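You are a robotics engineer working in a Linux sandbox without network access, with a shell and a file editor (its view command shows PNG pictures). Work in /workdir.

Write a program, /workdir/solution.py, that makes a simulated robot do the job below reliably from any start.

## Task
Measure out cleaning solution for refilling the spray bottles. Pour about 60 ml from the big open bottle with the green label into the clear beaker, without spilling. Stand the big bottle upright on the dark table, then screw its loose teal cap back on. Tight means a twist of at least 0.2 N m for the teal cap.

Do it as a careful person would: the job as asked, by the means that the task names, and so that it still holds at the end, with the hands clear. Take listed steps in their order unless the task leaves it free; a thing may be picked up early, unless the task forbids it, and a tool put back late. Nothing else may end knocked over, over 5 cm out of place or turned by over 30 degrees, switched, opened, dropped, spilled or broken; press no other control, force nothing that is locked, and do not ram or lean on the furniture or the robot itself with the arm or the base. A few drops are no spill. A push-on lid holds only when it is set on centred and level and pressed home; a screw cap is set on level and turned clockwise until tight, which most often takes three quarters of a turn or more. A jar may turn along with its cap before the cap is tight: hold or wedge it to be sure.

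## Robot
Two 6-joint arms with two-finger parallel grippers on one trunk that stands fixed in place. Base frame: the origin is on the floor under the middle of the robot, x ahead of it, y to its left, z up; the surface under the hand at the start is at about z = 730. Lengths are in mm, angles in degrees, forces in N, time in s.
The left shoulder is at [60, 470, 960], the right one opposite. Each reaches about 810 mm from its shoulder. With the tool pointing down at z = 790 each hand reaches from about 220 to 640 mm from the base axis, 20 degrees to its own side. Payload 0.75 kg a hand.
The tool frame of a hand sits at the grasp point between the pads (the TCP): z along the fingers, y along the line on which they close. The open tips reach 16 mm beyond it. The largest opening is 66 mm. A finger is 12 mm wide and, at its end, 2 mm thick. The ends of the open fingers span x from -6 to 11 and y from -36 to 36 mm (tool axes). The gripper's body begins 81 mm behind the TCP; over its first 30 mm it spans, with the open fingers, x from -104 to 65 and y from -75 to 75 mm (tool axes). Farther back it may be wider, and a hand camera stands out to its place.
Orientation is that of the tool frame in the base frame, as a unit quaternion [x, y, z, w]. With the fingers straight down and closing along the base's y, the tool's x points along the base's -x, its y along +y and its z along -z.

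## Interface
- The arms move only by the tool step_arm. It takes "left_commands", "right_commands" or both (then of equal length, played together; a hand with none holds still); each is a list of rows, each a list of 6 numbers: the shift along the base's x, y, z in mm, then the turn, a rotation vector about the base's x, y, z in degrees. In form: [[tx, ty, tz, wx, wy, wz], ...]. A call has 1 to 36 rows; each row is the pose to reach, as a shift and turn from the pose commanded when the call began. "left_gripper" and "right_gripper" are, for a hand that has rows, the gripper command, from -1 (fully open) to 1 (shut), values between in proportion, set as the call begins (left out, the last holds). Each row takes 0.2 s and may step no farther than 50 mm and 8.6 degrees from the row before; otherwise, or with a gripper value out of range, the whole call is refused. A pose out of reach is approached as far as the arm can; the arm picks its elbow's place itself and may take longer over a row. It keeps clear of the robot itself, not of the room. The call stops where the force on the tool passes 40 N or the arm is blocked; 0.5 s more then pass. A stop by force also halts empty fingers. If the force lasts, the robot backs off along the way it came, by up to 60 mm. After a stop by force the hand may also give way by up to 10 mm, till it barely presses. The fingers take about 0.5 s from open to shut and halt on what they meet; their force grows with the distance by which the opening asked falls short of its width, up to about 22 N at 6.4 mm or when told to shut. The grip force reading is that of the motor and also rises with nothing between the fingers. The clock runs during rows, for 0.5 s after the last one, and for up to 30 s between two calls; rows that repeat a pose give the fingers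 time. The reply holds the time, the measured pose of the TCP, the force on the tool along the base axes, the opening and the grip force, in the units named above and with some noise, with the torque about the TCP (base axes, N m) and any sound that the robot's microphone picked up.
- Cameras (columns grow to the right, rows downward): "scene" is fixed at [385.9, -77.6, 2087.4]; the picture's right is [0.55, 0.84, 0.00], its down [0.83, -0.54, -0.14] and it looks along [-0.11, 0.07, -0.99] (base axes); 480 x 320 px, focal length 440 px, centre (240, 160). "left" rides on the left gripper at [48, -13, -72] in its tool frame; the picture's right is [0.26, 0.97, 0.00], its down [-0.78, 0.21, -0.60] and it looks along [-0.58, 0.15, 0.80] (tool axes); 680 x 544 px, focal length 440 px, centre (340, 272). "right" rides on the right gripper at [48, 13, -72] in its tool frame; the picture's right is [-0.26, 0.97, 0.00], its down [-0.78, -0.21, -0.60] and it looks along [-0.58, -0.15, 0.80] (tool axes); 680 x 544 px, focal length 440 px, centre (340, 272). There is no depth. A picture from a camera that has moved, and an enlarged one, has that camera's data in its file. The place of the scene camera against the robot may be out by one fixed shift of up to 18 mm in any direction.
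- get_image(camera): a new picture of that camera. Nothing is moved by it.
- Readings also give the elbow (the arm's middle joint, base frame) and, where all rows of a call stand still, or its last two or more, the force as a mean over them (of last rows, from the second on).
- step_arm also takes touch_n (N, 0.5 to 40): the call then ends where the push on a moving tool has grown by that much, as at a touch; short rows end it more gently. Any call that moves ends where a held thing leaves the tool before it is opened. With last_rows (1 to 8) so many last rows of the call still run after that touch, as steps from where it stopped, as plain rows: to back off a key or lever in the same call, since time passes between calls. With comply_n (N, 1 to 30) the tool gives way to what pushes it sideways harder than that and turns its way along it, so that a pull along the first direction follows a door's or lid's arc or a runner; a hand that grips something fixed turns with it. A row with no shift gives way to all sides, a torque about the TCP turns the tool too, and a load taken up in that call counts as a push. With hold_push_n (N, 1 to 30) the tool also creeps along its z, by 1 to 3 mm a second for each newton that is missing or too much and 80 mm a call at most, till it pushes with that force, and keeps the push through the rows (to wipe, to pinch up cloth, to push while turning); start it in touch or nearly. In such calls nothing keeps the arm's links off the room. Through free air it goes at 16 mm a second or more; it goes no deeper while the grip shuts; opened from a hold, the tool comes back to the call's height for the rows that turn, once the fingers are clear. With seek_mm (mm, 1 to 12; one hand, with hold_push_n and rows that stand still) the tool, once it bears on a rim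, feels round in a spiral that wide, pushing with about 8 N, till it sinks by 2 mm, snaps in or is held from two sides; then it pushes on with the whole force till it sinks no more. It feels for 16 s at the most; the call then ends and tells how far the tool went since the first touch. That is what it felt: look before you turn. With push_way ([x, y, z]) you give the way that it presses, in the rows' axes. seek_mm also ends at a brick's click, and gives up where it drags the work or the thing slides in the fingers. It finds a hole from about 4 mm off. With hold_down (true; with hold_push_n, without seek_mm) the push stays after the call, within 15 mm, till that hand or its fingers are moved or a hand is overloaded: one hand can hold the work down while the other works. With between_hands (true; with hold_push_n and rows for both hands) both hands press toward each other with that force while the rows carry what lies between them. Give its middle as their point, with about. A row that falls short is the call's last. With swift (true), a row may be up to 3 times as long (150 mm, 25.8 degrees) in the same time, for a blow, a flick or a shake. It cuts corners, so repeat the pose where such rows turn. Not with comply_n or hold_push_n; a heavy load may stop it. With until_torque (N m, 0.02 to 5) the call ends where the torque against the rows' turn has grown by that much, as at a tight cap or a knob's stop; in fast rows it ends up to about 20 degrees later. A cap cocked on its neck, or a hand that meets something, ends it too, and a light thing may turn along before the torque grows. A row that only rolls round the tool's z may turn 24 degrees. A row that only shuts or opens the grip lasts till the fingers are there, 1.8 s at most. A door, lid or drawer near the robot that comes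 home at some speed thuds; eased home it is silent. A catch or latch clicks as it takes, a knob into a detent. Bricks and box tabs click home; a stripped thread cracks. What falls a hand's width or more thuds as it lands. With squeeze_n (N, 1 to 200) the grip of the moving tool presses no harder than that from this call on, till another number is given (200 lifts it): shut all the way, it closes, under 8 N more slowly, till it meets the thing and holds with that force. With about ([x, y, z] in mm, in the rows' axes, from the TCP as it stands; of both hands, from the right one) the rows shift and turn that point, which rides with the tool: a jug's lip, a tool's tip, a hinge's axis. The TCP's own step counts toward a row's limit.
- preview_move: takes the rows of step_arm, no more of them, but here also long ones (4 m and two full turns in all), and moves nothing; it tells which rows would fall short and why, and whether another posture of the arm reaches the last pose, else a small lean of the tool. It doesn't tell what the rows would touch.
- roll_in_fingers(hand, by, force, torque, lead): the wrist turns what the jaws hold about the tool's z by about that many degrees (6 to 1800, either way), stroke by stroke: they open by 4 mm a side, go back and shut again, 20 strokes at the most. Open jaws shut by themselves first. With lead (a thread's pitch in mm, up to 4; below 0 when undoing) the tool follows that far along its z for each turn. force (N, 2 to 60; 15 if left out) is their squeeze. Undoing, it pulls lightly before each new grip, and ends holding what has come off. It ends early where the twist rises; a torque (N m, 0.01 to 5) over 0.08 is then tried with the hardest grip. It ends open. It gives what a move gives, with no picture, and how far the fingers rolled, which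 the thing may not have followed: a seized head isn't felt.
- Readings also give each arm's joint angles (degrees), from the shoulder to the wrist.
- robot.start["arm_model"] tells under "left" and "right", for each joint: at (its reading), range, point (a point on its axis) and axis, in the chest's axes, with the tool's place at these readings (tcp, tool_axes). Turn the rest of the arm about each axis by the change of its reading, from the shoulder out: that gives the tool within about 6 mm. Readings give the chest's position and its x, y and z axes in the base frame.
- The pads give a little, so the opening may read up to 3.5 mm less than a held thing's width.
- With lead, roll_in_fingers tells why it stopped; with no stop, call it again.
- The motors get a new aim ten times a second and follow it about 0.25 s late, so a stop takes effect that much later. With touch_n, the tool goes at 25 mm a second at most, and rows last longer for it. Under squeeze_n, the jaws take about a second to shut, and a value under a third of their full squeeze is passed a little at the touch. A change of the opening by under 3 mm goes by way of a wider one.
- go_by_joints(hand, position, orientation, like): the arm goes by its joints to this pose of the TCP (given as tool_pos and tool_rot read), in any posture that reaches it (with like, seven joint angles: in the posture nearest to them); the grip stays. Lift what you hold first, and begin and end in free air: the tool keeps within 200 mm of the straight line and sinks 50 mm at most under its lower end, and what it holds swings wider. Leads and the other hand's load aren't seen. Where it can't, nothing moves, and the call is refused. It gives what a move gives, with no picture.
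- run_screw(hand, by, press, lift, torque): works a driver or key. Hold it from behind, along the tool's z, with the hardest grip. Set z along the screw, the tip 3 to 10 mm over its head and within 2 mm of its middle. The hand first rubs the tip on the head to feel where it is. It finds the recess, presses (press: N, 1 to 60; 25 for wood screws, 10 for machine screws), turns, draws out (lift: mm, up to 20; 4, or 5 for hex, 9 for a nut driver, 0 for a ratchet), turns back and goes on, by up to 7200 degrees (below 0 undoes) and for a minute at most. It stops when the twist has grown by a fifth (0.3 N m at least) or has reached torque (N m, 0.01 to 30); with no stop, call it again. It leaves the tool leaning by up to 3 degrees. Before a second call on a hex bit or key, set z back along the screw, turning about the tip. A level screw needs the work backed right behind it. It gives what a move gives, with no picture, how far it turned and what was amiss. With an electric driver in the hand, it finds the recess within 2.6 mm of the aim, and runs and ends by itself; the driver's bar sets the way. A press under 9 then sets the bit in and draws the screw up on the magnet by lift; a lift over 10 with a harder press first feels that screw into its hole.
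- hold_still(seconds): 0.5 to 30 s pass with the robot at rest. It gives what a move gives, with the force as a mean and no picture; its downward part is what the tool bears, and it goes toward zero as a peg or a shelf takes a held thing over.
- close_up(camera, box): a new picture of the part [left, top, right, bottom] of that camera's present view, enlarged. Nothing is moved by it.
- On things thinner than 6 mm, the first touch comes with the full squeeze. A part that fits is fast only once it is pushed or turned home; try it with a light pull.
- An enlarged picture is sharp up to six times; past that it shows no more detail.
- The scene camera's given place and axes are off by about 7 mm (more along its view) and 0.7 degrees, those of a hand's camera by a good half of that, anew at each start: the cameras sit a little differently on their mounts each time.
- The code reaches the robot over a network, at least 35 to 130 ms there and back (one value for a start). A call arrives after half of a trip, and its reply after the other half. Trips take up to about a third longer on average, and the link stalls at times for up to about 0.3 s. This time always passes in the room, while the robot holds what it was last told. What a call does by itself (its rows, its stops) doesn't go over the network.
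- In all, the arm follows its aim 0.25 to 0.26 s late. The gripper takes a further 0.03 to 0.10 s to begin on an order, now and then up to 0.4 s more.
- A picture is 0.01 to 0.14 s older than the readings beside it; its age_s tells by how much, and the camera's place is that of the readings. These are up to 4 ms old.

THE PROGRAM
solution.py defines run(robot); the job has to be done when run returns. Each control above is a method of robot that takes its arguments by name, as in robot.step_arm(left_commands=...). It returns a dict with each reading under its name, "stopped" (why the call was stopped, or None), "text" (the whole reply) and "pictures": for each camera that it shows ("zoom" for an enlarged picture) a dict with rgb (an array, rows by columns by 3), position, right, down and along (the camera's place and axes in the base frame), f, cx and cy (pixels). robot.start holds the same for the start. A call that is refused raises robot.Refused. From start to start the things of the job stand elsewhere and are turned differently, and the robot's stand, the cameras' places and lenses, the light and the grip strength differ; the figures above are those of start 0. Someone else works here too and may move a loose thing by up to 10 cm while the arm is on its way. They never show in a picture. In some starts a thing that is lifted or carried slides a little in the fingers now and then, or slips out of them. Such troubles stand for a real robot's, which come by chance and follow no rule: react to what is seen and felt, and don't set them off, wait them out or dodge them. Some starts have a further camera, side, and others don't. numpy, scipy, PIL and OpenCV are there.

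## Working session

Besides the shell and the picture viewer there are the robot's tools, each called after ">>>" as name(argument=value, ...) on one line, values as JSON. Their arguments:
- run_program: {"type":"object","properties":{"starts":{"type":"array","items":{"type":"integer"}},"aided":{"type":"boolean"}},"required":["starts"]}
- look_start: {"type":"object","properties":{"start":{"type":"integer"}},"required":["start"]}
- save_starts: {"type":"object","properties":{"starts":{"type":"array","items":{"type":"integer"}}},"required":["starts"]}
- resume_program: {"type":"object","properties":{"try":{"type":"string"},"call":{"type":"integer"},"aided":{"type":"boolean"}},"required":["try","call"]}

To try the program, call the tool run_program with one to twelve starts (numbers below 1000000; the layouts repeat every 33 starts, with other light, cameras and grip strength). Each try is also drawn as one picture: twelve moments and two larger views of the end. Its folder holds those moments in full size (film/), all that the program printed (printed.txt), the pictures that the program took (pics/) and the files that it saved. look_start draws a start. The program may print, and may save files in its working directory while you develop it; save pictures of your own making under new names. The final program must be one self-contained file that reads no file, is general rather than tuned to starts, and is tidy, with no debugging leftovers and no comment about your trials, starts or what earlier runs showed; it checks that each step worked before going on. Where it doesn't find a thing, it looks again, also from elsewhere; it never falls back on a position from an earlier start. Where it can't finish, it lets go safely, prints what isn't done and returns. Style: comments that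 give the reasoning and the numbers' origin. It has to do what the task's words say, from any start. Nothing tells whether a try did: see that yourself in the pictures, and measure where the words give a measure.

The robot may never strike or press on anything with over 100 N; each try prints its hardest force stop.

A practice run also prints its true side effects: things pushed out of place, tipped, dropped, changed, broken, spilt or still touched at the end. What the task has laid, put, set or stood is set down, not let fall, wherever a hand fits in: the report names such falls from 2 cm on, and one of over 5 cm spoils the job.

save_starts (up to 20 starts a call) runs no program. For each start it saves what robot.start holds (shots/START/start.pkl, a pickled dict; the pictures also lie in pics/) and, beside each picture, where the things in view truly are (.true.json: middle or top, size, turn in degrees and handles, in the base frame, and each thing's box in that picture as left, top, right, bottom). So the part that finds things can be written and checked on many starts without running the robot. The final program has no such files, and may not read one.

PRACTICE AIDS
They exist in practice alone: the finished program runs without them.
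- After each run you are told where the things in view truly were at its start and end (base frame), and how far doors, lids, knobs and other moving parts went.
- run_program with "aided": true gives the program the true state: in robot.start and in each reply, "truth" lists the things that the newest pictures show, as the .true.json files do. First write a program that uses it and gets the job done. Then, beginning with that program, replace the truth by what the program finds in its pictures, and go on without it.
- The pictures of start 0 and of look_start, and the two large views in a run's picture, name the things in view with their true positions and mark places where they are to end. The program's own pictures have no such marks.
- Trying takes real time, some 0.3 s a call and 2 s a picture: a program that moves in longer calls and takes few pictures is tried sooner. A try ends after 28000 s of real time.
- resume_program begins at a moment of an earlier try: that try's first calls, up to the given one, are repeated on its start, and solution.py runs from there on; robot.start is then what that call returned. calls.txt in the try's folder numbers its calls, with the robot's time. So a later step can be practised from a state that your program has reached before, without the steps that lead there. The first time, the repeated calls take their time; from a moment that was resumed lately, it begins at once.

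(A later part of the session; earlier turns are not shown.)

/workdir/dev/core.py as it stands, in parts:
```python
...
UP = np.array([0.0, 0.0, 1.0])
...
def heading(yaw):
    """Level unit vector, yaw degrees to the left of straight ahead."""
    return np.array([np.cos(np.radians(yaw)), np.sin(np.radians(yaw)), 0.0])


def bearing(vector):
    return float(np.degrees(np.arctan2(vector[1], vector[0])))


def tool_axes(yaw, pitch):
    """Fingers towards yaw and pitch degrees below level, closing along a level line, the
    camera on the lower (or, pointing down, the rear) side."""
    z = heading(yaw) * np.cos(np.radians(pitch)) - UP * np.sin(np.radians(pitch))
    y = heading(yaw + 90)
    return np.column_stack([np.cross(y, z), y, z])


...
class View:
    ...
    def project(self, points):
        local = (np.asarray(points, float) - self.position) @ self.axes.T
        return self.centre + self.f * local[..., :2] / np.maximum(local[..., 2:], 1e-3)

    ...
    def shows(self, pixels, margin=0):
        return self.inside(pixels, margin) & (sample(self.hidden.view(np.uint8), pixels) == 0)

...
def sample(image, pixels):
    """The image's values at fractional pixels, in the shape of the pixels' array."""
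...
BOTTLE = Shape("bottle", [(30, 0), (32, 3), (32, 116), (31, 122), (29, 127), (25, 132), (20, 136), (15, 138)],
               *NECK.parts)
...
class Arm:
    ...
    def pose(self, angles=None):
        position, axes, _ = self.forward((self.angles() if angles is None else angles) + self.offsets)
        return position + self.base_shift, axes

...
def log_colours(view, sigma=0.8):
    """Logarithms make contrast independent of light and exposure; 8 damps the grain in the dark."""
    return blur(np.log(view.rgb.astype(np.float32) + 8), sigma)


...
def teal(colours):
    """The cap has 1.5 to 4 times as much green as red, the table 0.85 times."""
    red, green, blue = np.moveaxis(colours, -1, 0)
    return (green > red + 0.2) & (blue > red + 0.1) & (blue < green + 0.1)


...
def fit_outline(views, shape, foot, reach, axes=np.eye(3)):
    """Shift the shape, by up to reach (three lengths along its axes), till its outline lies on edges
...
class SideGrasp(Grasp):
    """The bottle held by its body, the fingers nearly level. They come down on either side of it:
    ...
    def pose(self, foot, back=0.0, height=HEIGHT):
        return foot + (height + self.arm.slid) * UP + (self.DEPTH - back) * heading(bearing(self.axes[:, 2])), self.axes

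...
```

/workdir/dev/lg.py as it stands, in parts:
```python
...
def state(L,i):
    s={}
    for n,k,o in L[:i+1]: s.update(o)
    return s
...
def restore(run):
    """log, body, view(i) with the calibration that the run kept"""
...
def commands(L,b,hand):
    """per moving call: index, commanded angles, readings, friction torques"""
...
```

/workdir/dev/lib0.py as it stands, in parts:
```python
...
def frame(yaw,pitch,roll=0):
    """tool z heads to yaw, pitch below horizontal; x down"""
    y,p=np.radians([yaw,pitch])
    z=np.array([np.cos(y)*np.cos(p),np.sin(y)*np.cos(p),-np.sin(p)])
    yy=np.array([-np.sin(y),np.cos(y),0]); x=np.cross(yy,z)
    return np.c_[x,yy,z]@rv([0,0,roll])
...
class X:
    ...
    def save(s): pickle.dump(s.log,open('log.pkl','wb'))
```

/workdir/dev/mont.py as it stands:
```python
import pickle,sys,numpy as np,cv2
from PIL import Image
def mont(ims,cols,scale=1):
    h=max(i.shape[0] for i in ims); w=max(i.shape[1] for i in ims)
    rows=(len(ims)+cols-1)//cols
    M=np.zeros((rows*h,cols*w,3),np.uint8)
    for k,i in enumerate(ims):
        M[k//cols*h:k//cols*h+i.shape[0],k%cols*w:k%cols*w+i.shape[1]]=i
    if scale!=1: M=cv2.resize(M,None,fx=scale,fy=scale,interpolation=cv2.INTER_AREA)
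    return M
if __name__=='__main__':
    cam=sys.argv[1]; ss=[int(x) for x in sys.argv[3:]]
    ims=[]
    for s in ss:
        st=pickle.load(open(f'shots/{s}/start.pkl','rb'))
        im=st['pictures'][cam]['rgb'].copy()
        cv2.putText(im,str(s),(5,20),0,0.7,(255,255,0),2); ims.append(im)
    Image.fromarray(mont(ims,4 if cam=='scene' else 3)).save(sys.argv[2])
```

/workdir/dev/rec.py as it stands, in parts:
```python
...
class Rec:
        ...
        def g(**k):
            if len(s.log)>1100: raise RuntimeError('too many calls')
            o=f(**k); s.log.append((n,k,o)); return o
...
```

>>> run_program(starts=[169,175,172,173,174,176])

```text
start 169: the program ran to its end; ended at 354 s after 313 calls; force stops 0; side effects: none; picture: runs/037_start169/film.png
truly, at the start (base frame, mm): solution bottle middle [254.0, -112.0, 808.0], turned -69.0 degrees; lab beaker middle [422.0, -11.0, 777.0], turned 109.0 degrees; dark table top [650.0, 92.0, 730.0], turned 180.0 degrees; white spray button middle [381.0, -355.0, 839.0], slid to -0.0 (shut 0.0, open 5.0); white spray head middle [381.0, -355.0, 807.0], turned 70.0 degrees; pink spray button middle [451.0, -381.0, 837.0], slid to -0.0 (shut 0.0, open 5.0); pink spray head middle [451.0, -381.0, 805.0], turned -140.0 degrees; purple spray button middle [508.0, -373.0, 837.0], slid to -0.0 (shut 0.0, open 5.0); purple spray head middle [508.0, -373.0, 805.0], turned -30.0 degrees; white-topped spray bottle middle [381.0, -355.0, 777.0], turned 70.0 degrees; dip tube of the white head middle [380.0, -351.0, 756.0], turned to -0.1 degrees (shut -32.0, open 32.0); pink-topped spray bottle middle [451.0, -381.0, 776.0], turned -140.0 degrees; dip tube of the pink head middle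 [454.0, -379.0, 756.0], turned to -0.1 degrees (shut -32.0, open 32.0); purple-topped spray bottle middle [508.0, -373.0, 776.0], turned -30.0 degrees; dip tube of the purple head middle [504.0, -375.0, 756.0], turned to -0.1 degrees (shut -32.0, open 32.0); flip lid of the solution bottle middle [268.0, -200.0, 750.0], turned to -0.0 degrees (shut 0.0, open 150.0)
truly, at the end (base frame, mm): solution bottle middle [330.0, -47.0, 808.0], turned -26.0 degrees; lab beaker middle [422.0, -11.0, 777.0], turned 109.0 degrees; dark table top [650.0, 92.0, 730.0], turned 180.0 degrees; white spray button middle [381.0, -355.0, 839.0], slid to -0.0 (shut 0.0, open 5.0); white spray head middle [381.0, -355.0, 807.0], turned 70.0 degrees; pink spray button middle [451.0, -381.0, 837.0], slid to -0.0 (shut 0.0, open 5.0); pink spray head middle [451.0, -381.0, 805.0], turned -140.0 degrees; blue spray button middle [520.0, 450.0, 837.0], slid to -0.0 (shut 0.0, open 5.0); blue spray head middle [520.0, 450.0, 805.0], turned 0.0 degrees; purple spray button middle [508.0, -373.0, 837.0], slid to -0.0 (shut 0.0, open 5.0); white-topped spray bottle middle [381.0, -355.0, 777.0], turned 70.0 degrees; purple spray head middle [508.0, -373.0, 805.0], turned -30.0 degrees; dip tube of the white head middle [380.0, -351.0, 756.0], turned to -0.1 degrees (shut -32.0, open 32.0); pink-topped spray bottle middle [451.0, -381.0, 776.0], turned -140.0 degrees; blue-topped spray bottle middle [520.0, 450.0, 776.0], turned 0.0 degrees; dip tube of the pink head middle [454.0, -379.0, 756.0], turned to -0.1 degrees (shut -32.0, open 32.0)
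truly, parts that move: white spray button slides from 0 (shut) to 5 (open) mm: -0 at the start, -0 to -0 on the way, -0 at the end; pink spray button slides from 0 (shut) to 5 (open) mm: -0 at the start, -0 to -0 on the way, -0 at the end; purple spray button slides from 0 (shut) to 5 (open) mm: -0 at the start, -0 to -0 on the way, -0 at the end; dip tube of the white head turns from -32 (shut) to 32 (open) degrees: -0.1 at the start, -0.1 to -0.1 on the way, -0.1 at the end; dip tube of the pink head turns from -32 (shut) to 32 (open) degrees: -0.1 at the start, -0.1 to -0.1 on the way, -0.1 at the end; dip tube of the purple head turns from -32 (shut) to 32 (open) degrees: -0.1 at the start, -0.1 to -0.1 on the way, -0.1 at the end; flip lid of the solution bottle turns from 0 (shut) to 150 (open) degrees: -0 at the start, -0 to -0 on the way, -0 at the end; blue spray button slides from 0 (shut) to 5 (open) mm: -0 at the start, -0 to -0 on the way, -0 at the end
Done: 58 ml are in the beaker, and the bottle stands capped.
END t 353.5 calls 314

start 175: the program ran to its end; ended at 569 s after 458 calls; force stops 0; side effects: none; picture: runs/037_start175/film.png
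truly, at the start (base frame, mm): solution bottle middle [301.0, -118.0, 808.0], turned 40.0 degrees; lab beaker middle [339.0, 33.0, 777.0], turned 6.0 degrees; dark table top [650.0, 92.0, 730.0], turned 180.0 degrees; white spray button middle [472.0, -355.0, 839.0], slid to -0.0 (shut 0.0, open 5.0); flip lid of the solution bottle middle [360.0, -200.0, 750.0], turned to -0.0 degrees (shut 0.0, open 150.0); white spray head middle [472.0, -355.0, 807.0], turned 70.0 degrees; teal cap middle [360.0, -200.0, 740.0], turned 180.0 degrees; pink spray button middle [542.0, -381.0, 837.0], slid to -0.0 (shut 0.0, open 5.0)
truly, at the end (base frame, mm): solution bottle middle [254.0, 12.0, 808.0], turned 173.0 degrees; lab beaker middle [339.0, 33.0, 777.0], turned 6.0 degrees; dark table top [650.0, 92.0, 730.0], turned 180.0 degrees; white spray button middle [472.0, -355.0, 839.0], slid to -0.0 (shut 0.0, open 5.0); blue spray button middle [520.0, 450.0, 837.0], slid to -0.0 (shut 0.0, open 5.0); white spray head middle [472.0, -355.0, 807.0], turned 70.0 degrees; blue spray head middle [520.0, 450.0, 805.0], turned 0.0 degrees; pink spray button middle [542.0, -381.0, 837.0], slid to -0.0 (shut 0.0, open 5.0); pink spray head middle [542.0, -381.0, 805.0], turned -140.0 degrees; white-topped spray bottle middle [472.0, -355.0, 777.0], turned 70.0 degrees; blue-topped spray bottle middle [520.0, 450.0, 776.0], turned 0.0 degrees; dip tube of the white head middle [471.0, -351.0, 756.0], turned to -0.1 degrees (shut -32.0, open 32.0); purple spray button middle [599.0, -373.0, 837.0], slid to -0.0 (shut 0.0, open 5.0); purple spray head middle [599.0, -373.0, 805.0], turned -30.0 degrees; pink-topped spray bottle middle [542.0, -381.0, 776.0], turned -140.0 degrees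; green spray button middle [630.0, 470.0, 839.0], slid to -0.0 (shut 0.0, open 5.0)
truly, parts that move: white spray button slides from 0 (shut) to 5 (open) mm: -0 at the start, -0 to -0 on the way, -0 at the end; flip lid of the solution bottle turns from 0 (shut) to 150 (open) degrees: -0 at the start, -0 to -0 on the way, -0 at the end; pink spray button slides from 0 (shut) to 5 (open) mm: -0 at the start, -0 to -0 on the way, -0 at the end; green spray button slides from 0 (shut) to 5 (open) mm: -0 at the start, -0 to -0 on the way, -0 at the end; dip tube of the white head turns from -32 (shut) to 32 (open) degrees: -0.1 at the start, -0.1 to -0.1 on the way, -0.1 at the end; purple spray button slides from 0 (shut) to 5 (open) mm: -0 at the start, -0 to -0 on the way, -0 at the end; dip tube of the pink head turns from -32 (shut) to 32 (open) degrees: -0.1 at the start, -0.1 to -0.1 on the way, -0.1 at the end; blue spray button slides from 0 (shut) to 5 (open) mm: -0 at the start, -0 to -0 on the way, -0 at the end
Attempt 1: the right hand got no proper hold of the cap
Not done: the cap isn't screwed on tight.
END t 569.3 calls 459

start 172: the program ran to its end; ended at 347 s after 310 calls; force stops 0; side effects: none; picture: runs/037_start172/film.png
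truly, at the start (base frame, mm): solution bottle middle [390.0, -83.0, 808.0], turned -25.0 degrees; lab beaker middle [543.0, 35.0, 777.0], turned 166.0 degrees; dark table top [650.0, 92.0, 730.0], turned -180.0 degrees; white spray button middle [431.0, -355.0, 839.0], slid to -0.0 (shut 0.0, open 5.0); white spray head middle [431.0, -355.0, 807.0], turned 70.0 degrees; pink spray button middle [501.0, -381.0, 837.0], slid to -0.0 (shut 0.0, open 5.0); flip lid of the solution bottle middle [318.0, -200.0, 750.0], turned to -0.0 degrees (shut 0.0, open 150.0); pink spray head middle [501.0, -381.0, 805.0], turned -140.0 degrees; white-topped spray bottle middle [431.0, -355.0, 777.0], turned 70.0 degrees; purple spray button middle [558.0, -373.0, 837.0], slid to -0.0 (shut 0.0, open 5.0); dip tube of the white head middle [430.0, -351.0, 756.0], turned to -0.1 degrees (shut -32.0, open 32.0); purple spray head middle [558.0, -373.0, 805.0], turned -30.0 degrees; pink-topped spray bottle middle [501.0, -381.0, 776.0], turned -140.0 degrees; dip tube of the pink head middle [504.0, -379.0, 756.0], turned to -0.1 degrees (shut -32.0, open 32.0); purple-topped spray bottle middle [558.0, -373.0, 776.0], turned -30.0 degrees; dip tube of the purple head middle [554.0, -374.0, 756.0], turned to -0.1 degrees (shut -32.0, open 32.0)
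truly, at the end (base frame, mm): solution bottle middle [289.0, -20.0, 808.0], turned -36.0 degrees; lab beaker middle [543.0, 35.0, 777.0], turned 166.0 degrees; dark table top [650.0, 92.0, 730.0], turned -180.0 degrees; white spray button middle [431.0, -355.0, 839.0], slid to -0.0 (shut 0.0, open 5.0); white spray head middle [431.0, -355.0, 807.0], turned 70.0 degrees; blue spray button middle [520.0, 450.0, 837.0], slid to -0.0 (shut 0.0, open 5.0); pink spray button middle [501.0, -381.0, 837.0], slid to -0.0 (shut 0.0, open 5.0); blue spray head middle [520.0, 450.0, 805.0], turned 0.0 degrees; pink spray head middle [501.0, -381.0, 805.0], turned -140.0 degrees; white-topped spray bottle middle [431.0, -355.0, 777.0], turned 70.0 degrees; purple spray button middle [558.0, -373.0, 837.0], slid to -0.0 (shut 0.0, open 5.0); dip tube of the white head middle [430.0, -351.0, 756.0], turned to -0.1 degrees (shut -32.0, open 32.0); purple spray head middle [558.0, -373.0, 805.0], turned -30.0 degrees; blue-topped spray bottle middle [520.0, 450.0, 776.0], turned 0.0 degrees; pink-topped spray bottle middle [501.0, -381.0, 776.0], turned -140.0 degrees; dip tube of the pink head middle [504.0, -379.0, 756.0], turned to -0.1 degrees (shut -32.0, open 32.0)
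truly, parts that move: white spray button slides from 0 (shut) to 5 (open) mm: -0 at the start, -0 to -0 on the way, -0 at the end; pink spray button slides from 0 (shut) to 5 (open) mm: -0 at the start, -0 to -0 on the way, -0 at the end; flip lid of the solution bottle turns from 0 (shut) to 150 (open) degrees: -0 at the start, -0 to -0 on the way, -0 at the end; purple spray button slides from 0 (shut) to 5 (open) mm: -0 at the start, -0 to -0 on the way, -0 at the end; dip tube of the white head turns from -32 (shut) to 32 (open) degrees: -0.1 at the start, -0.1 to -0.1 on the way, -0.1 at the end; dip tube of the pink head turns from -32 (shut) to 32 (open) degrees: -0.1 at the start, -0.1 to -0.1 on the way, -0.1 at the end; dip tube of the purple head turns from -32 (shut) to 32 (open) degrees: -0.1 at the start, -0.1 to -0.1 on the way, -0.1 at the end; blue spray button slides from 0 (shut) to 5 (open) mm: -0 at the start, -0 to -0 on the way, -0 at the end
Done: 60 ml are in the beaker, and the bottle stands capped.
END t 346.7 calls 311

start 173: the program ran to its end; ended at 768 s after 655 calls; force stops 0; side effects: none; picture: runs/037_start173/film.png
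truly, at the start (base frame, mm): solution bottle middle [540.0, -95.0, 808.0], turned 31.0 degrees; lab beaker middle [523.0, 115.0, 777.0], turned 165.0 degrees; dark table top [650.0, 92.0, 730.0], turned -180.0 degrees; white spray button middle [512.0, -231.0, 839.0], slid to -0.0 (shut 0.0, open 5.0); white spray head middle [512.0, -231.0, 807.0], turned 70.0 degrees; flip lid of the solution bottle middle [400.0, -76.0, 750.0], turned to -0.0 degrees (shut 0.0, open 150.0); teal cap middle [400.0, -76.0, 740.0], turned -180.0 degrees; white-topped spray bottle middle [512.0, -231.0, 777.0], turned 70.0 degrees; dip tube of the white head middle [511.0, -227.0, 756.0], turned to -0.1 degrees (shut -32.0, open 32.0); pink spray button middle [583.0, -258.0, 837.0], slid to -0.0 (shut 0.0, open 5.0); pink spray head middle [583.0, -258.0, 805.0], turned -140.0 degrees; pink-topped spray bottle middle [583.0, -258.0, 776.0], turned -140.0 degrees; purple spray button middle [639.0, -249.0, 837.0], slid to -0.0 (shut 0.0, open 5.0); purple spray head middle [639.0, -249.0, 805.0], turned -30.0 degrees; blue spray button middle [520.0, 450.0, 837.0], slid to -0.0 (shut 0.0, open 5.0); purple-topped spray bottle middle [639.0, -249.0, 776.0], turned -30.0 degrees
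truly, at the end (base frame, mm): solution bottle middle [253.0, -23.0, 808.0], turned 149.0 degrees; lab beaker middle [523.0, 115.0, 777.0], turned 165.0 degrees; dark table top [650.0, 92.0, 730.0], turned -180.0 degrees; blue spray head middle [520.0, 450.0, 805.0], turned 0.0 degrees; blue-topped spray bottle middle [520.0, 450.0, 776.0], turned 0.0 degrees; white spray head middle [512.0, -231.0, 807.0], turned 70.0 degrees; green spray head middle [630.0, 470.0, 807.0], turned -120.0 degrees; pink spray head middle [583.0, -258.0, 805.0], turned -140.0 degrees
truly, parts that move: white spray button slides from 0 (shut) to 5 (open) mm: -0 at the start, -0 to -0 on the way, -0 at the end; flip lid of the solution bottle turns from 0 (shut) to 150 (open) degrees: -0 at the start, -0 to -0 on the way, -0 at the end; dip tube of the white head turns from -32 (shut) to 32 (open) degrees: -0.1 at the start, -0.1 to -0.1 on the way, -0.1 at the end; pink spray button slides from 0 (shut) to 5 (open) mm: -0 at the start, -0 to -0 on the way, -0 at the end; purple spray button slides from 0 (shut) to 5 (open) mm: -0 at the start, -0 to -0 on the way, -0 at the end; blue spray button slides from 0 (shut) to 5 (open) mm: -0 at the start, -0 to -0 on the way, -0 at the end; green spray button slides from 0 (shut) to 5 (open) mm: -0 at the start, -0 to -0 on the way, -0 at the end; dip tube of the green head turns from -32 (shut) to 32 (open) degrees: -0.1 at the start, -0.1 to -0.1 on the way, -0.1 at the end
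Attempt 1: the bottle has slid by 59 mm in the fingers
Attempt 2: the bottle has slid by 34 mm in the fingers
Done: 61 ml are in the beaker, and the bottle stands capped.
END t 767.5 calls 656

start 174: the program ran to its end; ended at 351 s after 322 calls; force stops 0; side effects: none; picture: runs/037_start174/film.png
truly, at the start (base frame, mm): solution bottle middle [566.0, -197.0, 808.0], turned 135.0 degrees; lab beaker middle [506.0, 14.0, 777.0], turned -178.0 degrees; dark table top [650.0, 92.0, 730.0], turned 180.0 degrees; flip lid of the solution bottle middle [400.0, -271.0, 750.0], turned to -0.0 degrees (shut 0.0, open 150.0); white spray button middle [512.0, -426.0, 839.0], slid to -0.0 (shut 0.0, open 5.0); teal cap middle [400.0, -271.0, 740.0], turned 180.0 degrees; white spray head middle [512.0, -426.0, 807.0], turned 70.0 degrees; white-topped spray bottle middle [512.0, -426.0, 777.0], turned 70.0 degrees; pink spray button middle [583.0, -453.0, 837.0], slid to -0.0 (shut 0.0, open 5.0); dip tube of the white head middle [511.0, -422.0, 756.0], turned to -0.1 degrees (shut -32.0, open 32.0); pink spray head middle [583.0, -453.0, 805.0], turned -140.0 degrees; purple spray button middle [639.0, -444.0, 837.0], slid to -0.0 (shut 0.0, open 5.0)
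truly, at the end (base frame, mm): solution bottle middle [332.0, -67.0, 808.0], turned 173.0 degrees; lab beaker middle [506.0, 14.0, 777.0], turned -178.0 degrees; dark table top [650.0, 92.0, 730.0], turned 180.0 degrees; white spray button middle [512.0, -426.0, 839.0], slid to -0.0 (shut 0.0, open 5.0); white spray head middle [512.0, -426.0, 807.0], turned 70.0 degrees; blue spray head middle [520.0, 450.0, 805.0], turned 0.0 degrees; pink spray button middle [583.0, -453.0, 837.0], slid to -0.0 (shut 0.0, open 5.0); blue-topped spray bottle middle [520.0, 450.0, 776.0], turned 0.0 degrees; white-topped spray bottle middle [512.0, -426.0, 777.0], turned 70.0 degrees; pink spray head middle [583.0, -453.0, 805.0], turned -140.0 degrees; dip tube of the white head middle [511.0, -422.0, 756.0], turned to -0.1 degrees (shut -32.0, open 32.0); purple spray button middle [639.0, -444.0, 837.0], slid to -0.0 (shut 0.0, open 5.0); green spray head middle [630.0, 470.0, 807.0], turned -120.0 degrees; pink-topped spray bottle middle [583.0, -453.0, 776.0], turned -140.0 degrees; purple spray head middle [639.0, -444.0, 805.0], turned -30.0 degrees
truly, parts that move: flip lid of the solution bottle turns from 0 (shut) to 150 (open) degrees: -0 at the start, -0 to -0 on the way, -0 at the end; white spray button slides from 0 (shut) to 5 (open) mm: -0 at the start, -0 to -0 on the way, -0 at the end; pink spray button slides from 0 (shut) to 5 (open) mm: -0 at the start, -0 to -0 on the way, -0 at the end; dip tube of the white head turns from -32 (shut) to 32 (open) degrees: -0.1 at the start, -0.1 to -0.1 on the way, -0.1 at the end; purple spray button slides from 0 (shut) to 5 (open) mm: -0 at the start, -0 to -0 on the way, -0 at the end; blue spray button slides from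 0 (shut) to 5 (open) mm: -0 at the start, -0 to -0 on the way, -0 at the end; green spray button slides from 0 (shut) to 5 (open) mm: -0 at the start, -0 to -0 on the way, -0 at the end; dip tube of the green head turns from -32 (shut) to 32 (open) degrees: -0.1 at the start, -0.1 to -0.1 on the way, -0.1 at the end
Done: 60 ml are in the beaker, and the bottle stands capped.
END t 350.9 calls 322

start 176: the program ran to its end; ended at 434 s after 378 calls; force stops 0; side effects: none; picture: runs/037_start176/film.png
truly, at the start (base frame, mm): solution bottle middle [592.0, -135.0, 808.0], turned 70.0 degrees; lab beaker middle [546.0, 159.0, 777.0], turned 143.0 degrees; dark table top [700.0, 92.0, 730.0], turned 180.0 degrees; flip lid of the solution bottle middle [450.0, -259.0, 750.0], turned to -0.0 degrees (shut 0.0, open 150.0); teal cap middle [450.0, -259.0, 740.0], turned 180.0 degrees
truly, at the end (base frame, mm): solution bottle middle [333.0, -72.0, 808.0], turned 137.0 degrees; lab beaker middle [546.0, 159.0, 777.0], turned 143.0 degrees; dark table top [700.0, 92.0, 730.0], turned 180.0 degrees; white spray button middle [562.0, -414.0, 839.0], slid to -0.0 (shut 0.0, open 5.0); blue spray head middle [570.0, 450.0, 805.0], turned 0.0 degrees; white spray head middle [562.0, -414.0, 807.0], turned 70.0 degrees; blue-topped spray bottle middle [570.0, 450.0, 776.0], turned 0.0 degrees; pink spray button middle [633.0, -440.0, 837.0], slid to -0.0 (shut 0.0, open 5.0); white-topped spray bottle middle [562.0, -414.0, 777.0], turned 70.0 degrees; pink spray head middle [633.0, -440.0, 805.0], turned -140.0 degrees; dip tube of the white head middle [561.0, -410.0, 756.0], turned to -0.1 degrees (shut -32.0, open 32.0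)
truly, parts that move: flip lid of the solution bottle turns from 0 (shut) to 150 (open) degrees: -0 at the start, -0 to -0 on the way, -0 at the end; white spray button slides from 0 (shut) to 5 (open) mm: -0 at the start, -0 to -0 on the way, -0 at the end; pink spray button slides from 0 (shut) to 5 (open) mm: -0 at the start, -0 to -0 on the way, -0 at the end; dip tube of the white head turns from -32 (shut) to 32 (open) degrees: -0.1 at the start, -0.1 to -0.1 on the way, -0.1 at the end; green spray button slides from 0 (shut) to 5 (open) mm: -0 at the start, -0 to -0 on the way, -0 at the end; blue spray button slides from 0 (shut) to 5 (open) mm: -0 at the start, -0 to -0 on the way, -0 at the end; dip tube of the green head turns from -32 (shut) to 32 (open) degrees: -0.1 at the start, -0.1 to -0.1 on the way, -0.1 at the end; purple spray button slides from 0 (shut) to 5 (open) mm: -0 at the start, -0 to -0 on the way, -0 at the end
Done: 58 ml are in the beaker, and the bottle stands capped.
END t 434.0 calls 379
```

```bash
cd /workdir; python3 dev/sm.py 037; grep -h slide runs/037_start169/notes.txt
```

```text
169 | POUR l1 r12.91 [330.-45. | mouth [4, 0, -4]0.52 | mouth [0, 0, 0]0.52 | ml 58.15 | CAP right 90.0 held | slid 0.89 | seat x1 held[0.11, -0.44, 1.56, 0.76] turned 445.0 tw [0.11, 0.1, 0.25, 0.32, 0.42] firm 2.0 | low {'bottle': 0.41, 'cap': 0.65, 'beaker': 0.63}
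172 | POUR l1 r8.99 [280.-20. | mouth [1, -2, -1]0.51 | ml 60.19 | put [ 0.95 -2.2   8.69] | CAP right 90.0 held | locate bottle 216 [ 0.74 10.56  0.74] 0.66 | locate bottle 220 [ 0.33 -8.    0.56] 0.6 | slid 4.36 | seat x1 held[1.67, -0.22, -0.33, 0.77] turned 450.0 tw [0.02, 0.25, 0.32, 0.35, 0.43] firm 2.0 | low {'bottle': 0.47, 'cap': 0.51, 'beaker': 0.54}
173 | move bottle SideGrasp right[255, -20] | put [ 0.65  1.87 15.56] | POUR l1 r24.66 [255.-20. | FAILURE 137 the bottle has slid by 59 mm in the fingers | POUR l1 r11.58 [255.-20. | FAILURE 251 the bottle has slid by 34 mm in the fingers | put [ 0.63 -1.77 16.29] | POUR l1 r24.66 [255.-20. | mouth [2, -1, -3]0.46 | mouth [0, 0, 0]0.46 | ml 60.87 | put [-0.94 -1.43  7.37] | move cap right [[350, -270] | CAP right -60.0 held | slid 0.07 | seat x2 held[-0.78, -0.44, -0.11, 0.76] turned 455.0 tw [0.06, 0.34, 0.33, 0.37, 0.42] firm 2.0 | low {'bottle': 0.43, 'cap': 0.55, 'beaker': 0.53}
174 | POUR r-1 r24.66 [330.-70. | mouth [6, 2, -5]0.42 | mouth [0, -1, 1]0.39 | ml 50.67 | ml 60.19 | put [1.46 1.35 9.69] | CAP right -75.0 held | jump go_by_joints was refused: it found no way there; nothing moved | locate bottle 225 [ 1.3  -8.61  2.5 ] 0.64 | locate bottle 229 [-1.78  8.67  0.56] 0.59 | slid 0.0 | seat x1 held[0.33, -0.22, -1.33, 0.78] turned 450.0 tw [0.09, 0.08, 0.15, 0.4, 0.47] firm 2.0 | low {'bottle': 0.44, 'cap': 0.62, 'beaker': 0.72}
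175 | POUR r-1 r17.02 [255.-5. | locate bottle 81 [1.22 8.56 0.44] 0.45 | mouth [3, 1, -9]0.37 | mouth [0, 0, 0]0.38 | ml 52.03 | ml 57.47 | put [ 0.74  1.6  11.02] | CAP right -90.0 FREE | slid -0.61 | slid -1.81 | slid -2.1 | slid -3.95 | slid -3.06 | FAILURE 452 the right hand got no proper hold of the cap | seat x1 held[-1.22, -0.33, 0.44, 0.7] turned 1055.0 tw [0.13, 0.15, 0.09, 0.01, 0.03] firm 26.0 | low {'bottle': 0.38, 'cap': 0.57, 'beaker': 0.55}
176 | move bottle SideGrasp right[330, -95] | POUR l1 r24.66 [330.-70. | locate bottle 128 [ 1.76 -9.44  0.19] 0.61 | mouth [0, -1, -1]0.55 | ml 58.15 | CAP right 90.0 held | slid -0.71 | seat x2 held[-1.67, -0.44, 1.22, 0.79] turned 450.0 tw [0.08, 0.21, 0.29, 0.35, 0.44] firm 2.0 | low {'bottle': 0.41, 'cap': 0.57, 'beaker': 0.64}
slide 89 [-2.2  -3.89  0.13] [0.43 0.4  0.26 0.15 0.19 0.2  0.2  0.19]
slide 94 [-1.94 -3.24 -1.43] [0.42 0.44 0.24 0.2  0.17 0.19 0.19 0.23]
slide 96 [-1.81 -3.37  0.65] [0.45 0.46 0.24 0.15 0.21 0.19 0.21 0.21]
slide 98 [-1.94 -3.24 -0.65] [0.43 0.43 0.22 0.15 0.22 0.19 0.19 0.17]
slide 100 [-1.94 -3.24  0.52] [0.44 0.43 0.25 0.16 0.24 0.18 0.18 0.2 ]
slide 104 [-2.2  -3.63  0.39] [0.37 0.4  0.22 0.3  0.21 0.22 0.22 0.21]
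slide 106 [-2.07 -3.89  0.65] [0.47 0.45 0.27 0.3  0.31 0.18 0.21 0.22]
slide 108 [-1.94 -4.02  0.65] [0.52 0.52 0.27 0.25 0.24 0.23 0.23 0.24]
slide 112 [-1.81 -3.89  0.  ] [0.49 0.49 0.2  0.22 0.18 0.24 0.22 0.27]
slide 182 [ 1.94 -5.96 -0.78] [0.54 0.44 0.22 0.15 0.2  0.22 0.25 0.25]
slide 186 [ 2.07 -6.22  0.78] [0.56 0.56 0.2  0.19 0.22 0.25 0.24 0.26]
slide 188 [ 1.81 -5.83  5.7 ] [0.47 0.47 0.23 0.16 0.17 0.19 0.2  0.25]
slide 190 [ 1.81 -6.09  0.26] [0.45 0.5  0.47 0.21 0.17 0.2  0.21 0.2 ]
slide 194 [ 1.94 -6.09  0.13] [0.43 0.43 0.23 0.22 0.13 0.19 0.21 0.22]
slide 196 [ 2.46 -7.52  5.83] [0.39 0.43 0.44 0.18 0.15 0.14 0.16 0.17]
slide 200 [ 2.72 -8.04  1.94] [0.43 0.46 0.18 0.19 0.1  0.15 0.18 0.26]
slide 202 [ 3.11 -8.43  0.78] [0.44 0.47 0.22 0.22 0.13 0.15 0.17 0.37]
```

```bash
cd /workdir; for s in 169 172 173 174 175 176; do echo "== $s"; grep -E "^(slide|put|close bottle)" runs/037_start$s/notes.txt | python3 -c "
import sys,re
for l in sys.stdin:
    n=[float(x) for x in re.findall(r'-?\d+\.?\d*',l)]
    print('%d:%.0f(%.2f)'%(n[0],n[3],max(n[4:])) if l.startswith('slide') else l.split()[0].upper()+' %.0f'%n[-1],end=' ')
print()"; done
```

```text
== 169
CLOSE 58 89:0(0.43) 94:-1(0.44) 96:1(0.46) 98:-1(0.43) 100:1(0.44) 104:0(0.40) 106:1(0.47) 108:1(0.52) 112:0(0.49) 182:-1(0.54) 186:1(0.56) 188:6(0.47) 190:0(0.50) 194:0(0.43) 196:6(0.44) 200:2(0.46) 202:1(0.47) PUT -1 CLOSE 58 
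== 172
CLOSE 58 89:-1(0.52) 94:0(0.53) 96:-0(0.54) 98:-0(0.51) 100:0(0.53) 104:-2(0.61) 106:-0(0.55) 108:-1(0.53) 112:1(0.55) 176:3(0.64) 180:0(0.62) 182:0(0.60) 184:-0(0.62) 188:-4(0.42) 190:3(0.42) 192:-1(0.32) 196:0(0.33) 198:-1(0.41) PUT 9 CLOSE 59 
== 173
CLOSE 58 89:-3(0.55) 93:1(0.55) 95:-0(0.55) 99:-2(0.43) 101:1(0.46) 103:0(0.44) 107:-6(0.51) PUT 16 CLOSE 58 137:59(0.31) CLOSE 58 232:-5(0.49) 237:1(0.38) 239:4(0.37) 241:-0(0.36) 243:1(0.37) 247:6(0.29) 249:-12(0.32) 251:34(0.30) 253:-1(0.31) 257:-31(0.39) 259:-4(0.32) 261:3(0.34) 265:-1(0.37) PUT 16 CLOSE 58 377:-3(0.44) 381:-0(0.44) 383:1(0.38) 385:0(0.37) 387:-1(0.37) 391:1(0.43) 393:-0(0.48) 395:-1(0.38) 399:-0(0.40) 475:-2(0.47) 479:0(0.48) 481:1(0.47) 483:-1(0.50) 487:4(0.41) 489:7(0.38) 491:-3(0.35) 493:-0(0.37) 497:2(0.36) 499:1(0.38) PUT 7 PUT 0 CLOSE 58 
== 174
CLOSE 58 89:-1(0.66) 94:-0(0.66) 96:0(0.67) 100:-1(0.59) 102:-3(0.45) 188:-1(0.50) 192:6(0.48) 194:-1(0.54) 196:4(0.54) 200:-6(0.50) 202:2(0.56) 204:2(0.64) 208:-0(0.58) 210:3(0.60) PUT 10 CLOSE 58 
== 175
CLOSE 57 89:-3(0.31) 93:1(0.35) 95:0(0.38) 99:-1(0.42) 101:2(0.40) 187:-1(0.43) 191:-0(0.44) 193:0(0.47) 195:1(0.50) 199:6(0.44) 201:-0(0.58) 205:-1(0.60) 207:-1(0.54) PUT 11 
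== 176
CLOSE 58 89:-2(0.50) 94:1(0.57) 96:-1(0.57) 100:0(0.45) 102:-3(0.55) 104:4(0.53) 108:-1(0.54) PUT 3 CLOSE 59 140:-2(0.52) 145:-1(0.51) 147:1(0.52) 149:0(0.49) 151:-0(0.46) 155:-0(0.52) 157:2(0.52) 159:-1(0.52) 161:-1(0.46) 165:-0(0.43) 227:1(0.47) 231:-0(0.51) 233:-0(0.51) 235:-0(0.54) 239:0(0.53) 241:0(0.62) 243:-1(0.53) 245:-1(0.55) 249:2(0.53) 251:-0(0.56) PUT 1 CLOSE 58 
```

```bash
cd /workdir && cat > /tmp/t.py <<'E'
import sys; sys.path.insert(0,'/workdir/dev')
from lg import *
import core; from core import *
for run,h,i0 in (('037_start173','right',104),('037_start172','left',194),('037_start175','right',203),('034_start170','left',165)):
    L,b,view=restore(run); a=b.arms[h]; print(run)
    for i,c,q,t,ts in commands(L,b,h):
        if i0<=i<i0+16: print(' ',i,'z %.1f cmd %.1f'%(a.pose(q)[0][2],a.pose(c)[0][2]),'lead',(c-q)[[1,3,5]],'Fz',state(L,i)[h+'_wrist_force'][2],state(L,i)[h+'_width'])
E
python3 /tmp/t.py; python3 dev/lg.py 037_start173 4 0.5 89 103 107 137 232 247 251 257
```

```text
037_start173
  106 z 825.2 cmd 834.8 lead [-0.34 -0.82 -0.97] Fz 5.8 56.8
  108 z 821.4 cmd 830.0 lead [-0.5  -0.5  -0.64] Fz 5.2 56.8
  109 z 819.4 cmd 826.5 lead [-0.27 -0.94 -0.33] Fz 6.3 56.8
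  110 z 815.9 cmd 825.1 lead [-0.58 -0.52 -0.65] Fz 6.4 56.8
  111 z 815.4 cmd 819.1 lead [-0.35 -0.09 -0.1 ] Fz 5.5 56.8
  112 z 815.0 cmd 817.4 lead [-0.04 -0.55  0.03] Fz 11.0 56.8
  113 z 814.9 cmd 812.2 lead [ 0.37  0.04 -0.1 ] Fz 10.2 56.8
  114 z 815.8 cmd 832.0 lead [-1.6  -0.35 -0.48] Fz 0.6 56.8
  115 z 816.1 cmd 832.0 lead [-1.6  -0.3  -0.44] Fz -5.2 65.8
  116 z 937.4 cmd 955.3 lead [-2.27  0.13  0.13] Fz -10.0 65.8
  117 z 1001.4 cmd 1016.1 lead [-1.91 -0.06 -0.11] Fz -6.9 65.8
  118 z 1101.7 cmd 1106.4 lead [-1.3   0.15  0.21] Fz 5.7 65.8
037_start172
  195 z 889.3 cmd 901.1 lead [-0.46 -0.82 -0.71] Fz 5.8 57.1
  197 z 822.6 cmd 834.1 lead [-0.61 -0.71 -0.56] Fz 7.4 57.1
  199 z 818.9 cmd 830.3 lead [-0.78 -0.64 -0.27] Fz 6.9 57.1
  200 z 816.3 cmd 825.8 lead [-0.72 -0.28 -0.38] Fz 3.3 57.1
  201 z 813.1 cmd 824.2 lead [-0.7  -0.7  -0.32] Fz 7.6 57.1
  202 z 813.1 cmd 821.9 lead [-0.38 -0.68 -0.55] Fz 9.6 57.1
  203 z 813.2 cmd 816.8 lead [-0.13 -0.3  -0.27] Fz 12.0 57.1
  204 z 812.7 cmd 815.1 lead [ 0.13 -0.46 -0.37] Fz 12.4 57.0
  205 z 813.2 cmd 831.9 lead [-1.65 -0.37 -0.38] Fz -4.3 56.8
  206 z 813.7 cmd 831.9 lead [-1.63 -0.35 -0.28] Fz -3.7 66.0
  207 z 935.2 cmd 956.8 lead [-2.34  0.15 -0.18] Fz -11.1 66.0
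  208 z 998.4 cmd 1016.9 lead [-2.18  0.09  0.02] Fz -8.7 66.0
  209 z 1097.4 cmd 1107.2 lead [-1.3  -0.84  0.32] Fz -7.9 66.0
037_start175
  204 z 889.0 cmd 900.1 lead [-0.57 -0.92 -0.4 ] Fz 4.5 56.7
  206 z 827.5 cmd 837.1 lead [-0.61 -0.75 -0.17] Fz 5.2 56.7
  208 z 825.9 cmd 830.5 lead [-0.52  0.04  0.05] Fz 2.2 56.7
  209 z 823.3 cmd 829.2 lead [-0.29 -0.45 -0.39] Fz 2.8 56.7
  210 z 822.8 cmd 828.2 lead [-0.02 -0.84 -0.41] Fz 10.9 56.7
  211 z 822.8 cmd 825.4 lead [ 0.16 -0.81 -0.15] Fz 11.2 56.7
  212 z 822.8 cmd 839.9 lead [-1.68 -0.38 -0.19] Fz -4.4 56.7
  213 z 823.1 cmd 839.9 lead [-1.69 -0.34 -0.2 ] Fz -6.2 66.2
  214 z 934.9 cmd 954.2 lead [-2.38  0.02  0.1 ] Fz -9.4 66.2
  215 z 998.4 cmd 1014.1 lead [-1.97 -0.23  0.32] Fz -7.3 66.2
  216 z 1098.1 cmd 1108.0 lead [-1.17 -0.95  0.47] Fz -9.3 66.2
  218 z 935.8 cmd 941.2 lead [-0.25 -0.74 -0.34] Fz -1.2 66.2
034_start170
  169 z 864.2 cmd 885.3 lead [-1.66 -0.36 -0.53] Fz -3.6 58.1
  175 z 956.7 cmd 993.0 lead [-2.65 -1.02 -0.51] Fz -13.7 58.1
  178 z 953.2 cmd 964.7 lead [-0.3  -0.84 -0.72] Fz 1.0 57.4
```

View /tmp/a.png

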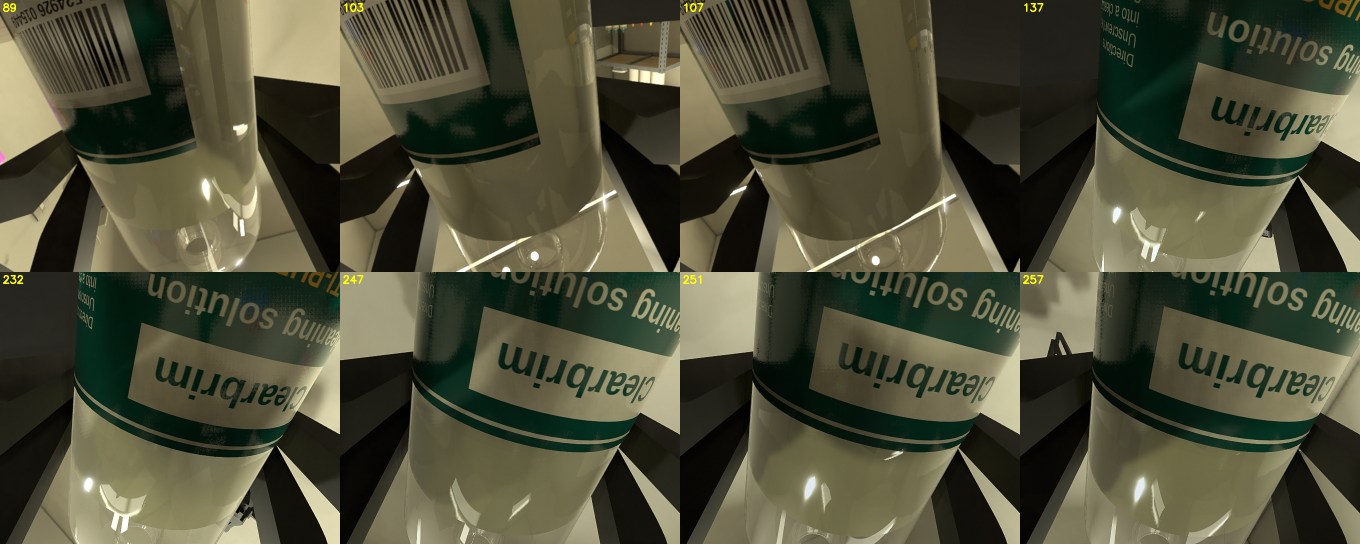

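```bash
cd /workdir && cat > dev/slide2.py <<'E'
import sys,re; sys.path.insert(0,'/workdir/dev')
from lg import *
import core; from core import *
H=np.arange(20,100,0.5)
def measure(a,v,axes0):
    pos,axes=a.pose(); g=SideGrasp(a,BOTTLE,axes0); frame=axes@axes0.T; foot0=pos-frame@g.pose(np.zeros(3))[0]
    foot,sup=fit_outline([v],BOTTLE,foot0,(10,10,0),frame)
    near=bearing((v.position-foot)@frame)
    wall=np.array([32*heading(near+o) for o in range(-54,55,3)])+H[:,None,None]*UP
    px=v.project(foot+wall@frame.T); col=sample(log_colours(v),px); m=teal(col)&v.shows(px)
    cols=m.sum(0)>6
    tops=np.array([H[np.nonzero(m[:,j])[0][-1]] for j in np.nonzero(cols)[0]])
    im=sample(v.rgb,px)[::-1].copy(); im[~v.shows(px)[::-1]]=0
    return (np.median(tops) if len(tops) else 0),cols.mean(),(foot-foot0)@axes,sup,im
ims=[]
for run in sys.argv[1:]:
    L,b,view=restore(run); out=[]
    for l in open(glob.glob(f'/workdir/runs/{run}*')[0]+'/notes.txt'):
        if l.startswith('put'): out.append('PUT')
        if not l.startswith('slide'): continue
        i=int(l.split()[1]); v=view(i); a=b.arms[L[i][1]['camera']]
        top,fr,d,sup,im=measure(a,v,tool_axes(bearing(a.pose()[1][:,2]),8))
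        out.append('%d:%.1f(%.0f%%,d%.0f)'%(i,65-top,100*fr,d[2])); ims.append(cv2.resize(im,(37,120)))
    print(run[-3:],' '.join(out))
Image.fromarray(mont(ims,36,1)).save('/tmp/a.png')
E
python3 dev/slide2.py 037_start{169,172,173,174,175,176}
```

```text
169 89:0.5(62%,d-4) 94:0.5(62%,d-4) 96:0.5(38%,d-4) 98:0.5(38%,d-4) 100:0.2(38%,d-4) 104:0.5(38%,d-4) 106:0.5(38%,d-4) 108:0.5(38%,d-4) 112:0.5(38%,d-4) 182:4.0(35%,d-6) 186:3.5(35%,d-6) 188:11.2(32%,d-3) 190:11.0(24%,d-6) 194:12.5(27%,d-6) 196:13.0(19%,d-5) 200:15.8(27%,d-5) 202:13.0(59%,d-5) PUT
172 89:0.0(32%,d-2) 94:-0.5(32%,d-2) 96:-1.0(32%,d-2) 98:-1.0(32%,d-2) 100:-1.2(32%,d-2) 104:-2.5(32%,d-2) 106:-2.5(32%,d-2) 108:-2.5(32%,d-2) 112:-2.5(32%,d-2) 176:-2.0(27%,d-3) 180:-2.2(27%,d-3) 182:-2.5(27%,d-3) 184:-2.5(27%,d-3) 188:1.5(22%,d-8) 190:2.5(22%,d-10) 192:3.0(22%,d-10) 196:1.8(22%,d-8) 198:1.5(46%,d-8) PUT
173 89:-1.5(30%,d-1) 93:-1.5(30%,d-1) 95:-2.0(30%,d-0) 99:-1.5(30%,d-0) 101:1.2(27%,d-4) 103:1.2(27%,d-4) 107:1.2(27%,d-4) PUT 137:-2.0(81%,d-1) 232:-2.5(76%,d-1) 237:1.5(76%,d-4) 239:0.5(51%,d-3) 241:0.0(46%,d-2) 243:0.0(43%,d-2) 247:-0.5(51%,d-2) 249:1.0(51%,d-3) 251:1.0(51%,d-3) 253:0.5(51%,d-3) 257:1.0(51%,d-3) 259:6.5(41%,d-6) 261:5.5(41%,d-4) 265:5.5(70%,d-4) PUT 377:-4.0(78%,d-1) 381:-4.0(78%,d-0) 383:-4.0(57%,d-0) 385:-4.0(57%,d-0) 387:-4.0(57%,d-0) 391:-4.0(59%,d-0) 393:-4.0(59%,d-0) 395:-1.5(46%,d-2) 399:-1.2(49%,d-2) 475:1.5(46%,d-6) 479:1.5(43%,d-6) 481:2.0(41%,d-6) 483:1.5(41%,d-6) 487:2.0(43%,d-6) 489:6.0(46%,d-3) 491:7.0(41%,d-5) 493:7.5(35%,d-6) 497:7.5(35%,d-6) 499:8.5(62%,d-8) PUT PUT
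174 89:-0.2(11%,d-1) 94:0.8(11%,d-1) 96:1.0(11%,d-1) 100:-0.5(14%,d-2) 102:4.0(11%,d-6) 188:3.5(11%,d-5) 192:1.8(11%,d-2) 194:2.5(14%,d-4) 196:3.8(11%,d-6) 200:2.0(14%,d-2) 202:3.5(8%,d-5) 204:2.5(11%,d-4) 208:3.0(11%,d-4) 210:12.5(30%,d-3) PUT
175 89:-1.5(54%,d-5) 93:-1.5(38%,d-5) 95:-1.0(41%,d-5) 99:-2.0(35%,d-5) 101:-2.5(41%,d-4) 187:-0.5(38%,d-6) 191:0.0(35%,d-7) 193:-0.2(38%,d-7) 195:-0.5(38%,d-6) 199:8.0(8%,d-7) 201:14.0(5%,d-6) 205:15.5(14%,d-5) 207:12.0(46%,d-7) PUT
176 89:-1.5(16%,d-1) 94:-1.0(16%,d-1) 96:-1.0(16%,d-1) 100:-1.0(16%,d-1) 102:-2.0(14%,d0) 104:-1.0(16%,d-1) 108:-1.5(16%,d0) PUT 140:-3.0(89%,d-1) 145:-2.2(86%,d-1) 147:-2.5(62%,d-1) 149:-2.8(59%,d-1) 151:-2.5(59%,d-1) 155:-2.5(57%,d-1) 157:0.0(59%,d-1) 159:-3.0(62%,d-0) 161:-2.5(54%,d-1) 165:-3.0(59%,d-0) 227:-2.8(59%,d-0) 231:-3.0(57%,d-0) 233:-3.0(59%,d-0) 235:-3.0(57%,d-0) 239:-3.0(59%,d-0) 241:0.0(57%,d-1) 243:-2.2(59%,d-1) 245:-2.5(59%,d-1) 249:-2.5(62%,d-1) 251:0.5(81%,d-1) PUT
```

View /tmp/a.png

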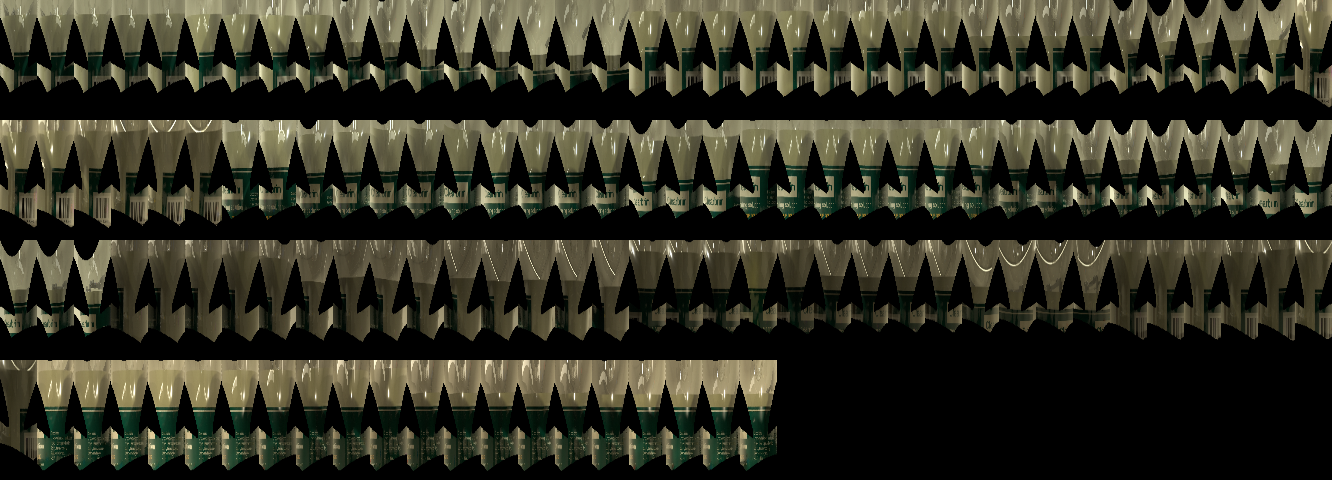

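```bash
cd /workdir && for d in runs/026_* runs/031_* runs/034_*; do echo -n "${d: -3}: "; grep -E "^(put|close)" $d/notes.txt | python3 -c "
import sys,re
o=[];c=0
for l in sys.stdin:
    n=[float(x) for x in re.findall(r'-?\d+\.?\d*',l)]
    if l.startswith('close'): c=n[-1]
    elif c>50: o.append('%.0f'%n[-1])
print(' '.join(o),end=' | ')"; done; echo; cat > /tmp/t.py <<'E'
import sys; sys.path.insert(0,'/workdir/dev')
from lg import *
import core; from core import *
for run,h,i0,i1 in (('037_start175','right',186,207),('037_start174','right',203,212),('037_start169','left',183,197),('034_start175','right',160,185)):
    L,b,view=restore(run); a=b.arms[h]; print(run)
    for i,c,q,t,ts in commands(L,b,h):
        if i0<=i<i1: print(' ',i,ts,len(L[i][1].get(h+'_commands',[])),a.pose(q)[0].round(),q[[0,1,3,4,5,6]].round(),state(L,i)[h+'_width'])
E
python3 /tmp/t.py
```

```text
132: 2 | 133: 3 | 134: 0 | 141: -1 | 150: 5 | 135: 9 | 138: 1 12 7 | 142: -2 | 143: 1 6 | 146: 2 | 147: 4 | 157: 2 | 162: 8 | 168: -0 | 169:  | 170: 2 | 171: 2 | 175: -0 | 179: 6 | 
037_start175
  190 197.4 3 [416.   4. 894.] [ 54.  36. 109.   3. -48.  -2.] 56.8
  192 199.4 3 [417.   4. 923.] [ 54.  32. 110.   4. -44.  -2.] 56.8
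  194 201.4 3 [418.   3. 952.] [ 54.  27. 110.   5. -40.  -3.] 56.8
  198 205.1 10 [334.   1. 953.] [ 49.  24. 116. -44. -51.  28.] 56.8
  200 208.0 7 [252.   2. 952.] [ 48.  26. 112. -75. -67.  42.] 56.7
  204 210.8 6 [251.   3. 889.] [ 48.  36. 111. -72. -70.  32.] 56.7
  206 213.4 6 [254.   3. 827.] [ 48.  46. 108. -69. -72.  25.] 56.7
037_start174
  203 198.9 7 [333. -62. 952.] [ 47.  16. 132. -21. -52.  10.] 57.7
  207 201.6 6 [332. -61. 888.] [ 48.  28. 131. -19. -62.   5.] 57.7
  209 204.0 6 [333. -62. 822.] [ 47.  42. 127. -18. -72.   1.] 57.5
  211 205.7 2 [334. -62. 821.] [ 47.  42. 127. -17. -72.   0.] 57.5
037_start169
  185 190.3 4 [495.  24. 895.] [ 45.  40. 101. -18. -45.   9.] 57.5
  187 192.3 3 [495.  24. 924.] [ 45.  36. 101. -18. -42.  11.] 57.5
  189 194.3 3 [495.  26. 953.] [ 45.  32. 101. -19. -38.  12.] 57.7
  193 197.7 8 [413. -15. 954.] [ 53.  29. 107. -20. -40.  12.] 57.7
  195 200.7 7 [334. -51. 954.] [ 60.  27. 110. -21. -42.  12.] 57.7
034_start175
  163 190.5 14 [421.  44. 866.] [ 44.  47.  91. -51. -52.  32.] 57.2
  169 202.7 26 [421.  45. 952.] [ 44.  36.  92. -58. -46.  43.] 57.2
  172 207.3 18 [252. -37. 959.] [ 45.  21. 120. -74. -68.  38.] 57.2
  175 210.2 10 [253. -36. 828.] [ 45.  43. 117. -67. -74.  19.] 57.2
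  176 211.4 2 [252. -36. 825.] [ 45.  44. 117. -67. -74.  19.] 57.2
  177 212.4 2 [252. -37. 822.] [ 45.  44. 117. -67. -74.  19.] 57.2
  178 213.5 2 [253. -36. 820.] [ 45.  45. 116. -67. -75.  18.] 57.2
  179 214.5 2 [253. -37. 815.] [ 45.  45. 116. -67. -75.  18.] 57.2
  180 215.6 2 [253. -37. 812.] [ 45.  46. 116. -67. -75.  18.] 57.2
  181 216.6 2 [252. -37. 811.] [ 45.  46. 116. -67. -75.  17.] 57.2
  182 217.7 2 [252. -37. 808.] [ 45.  47. 116. -66. -75.  17.] 57.2
  183 218.7 2 [253. -37. 808.] [ 45.  47. 115. -66. -76.  17.] 57.2
  184 219.7 2 [253. -36. 808.] [ 45.  47. 115. -66. -76.  17.] 57.2
```

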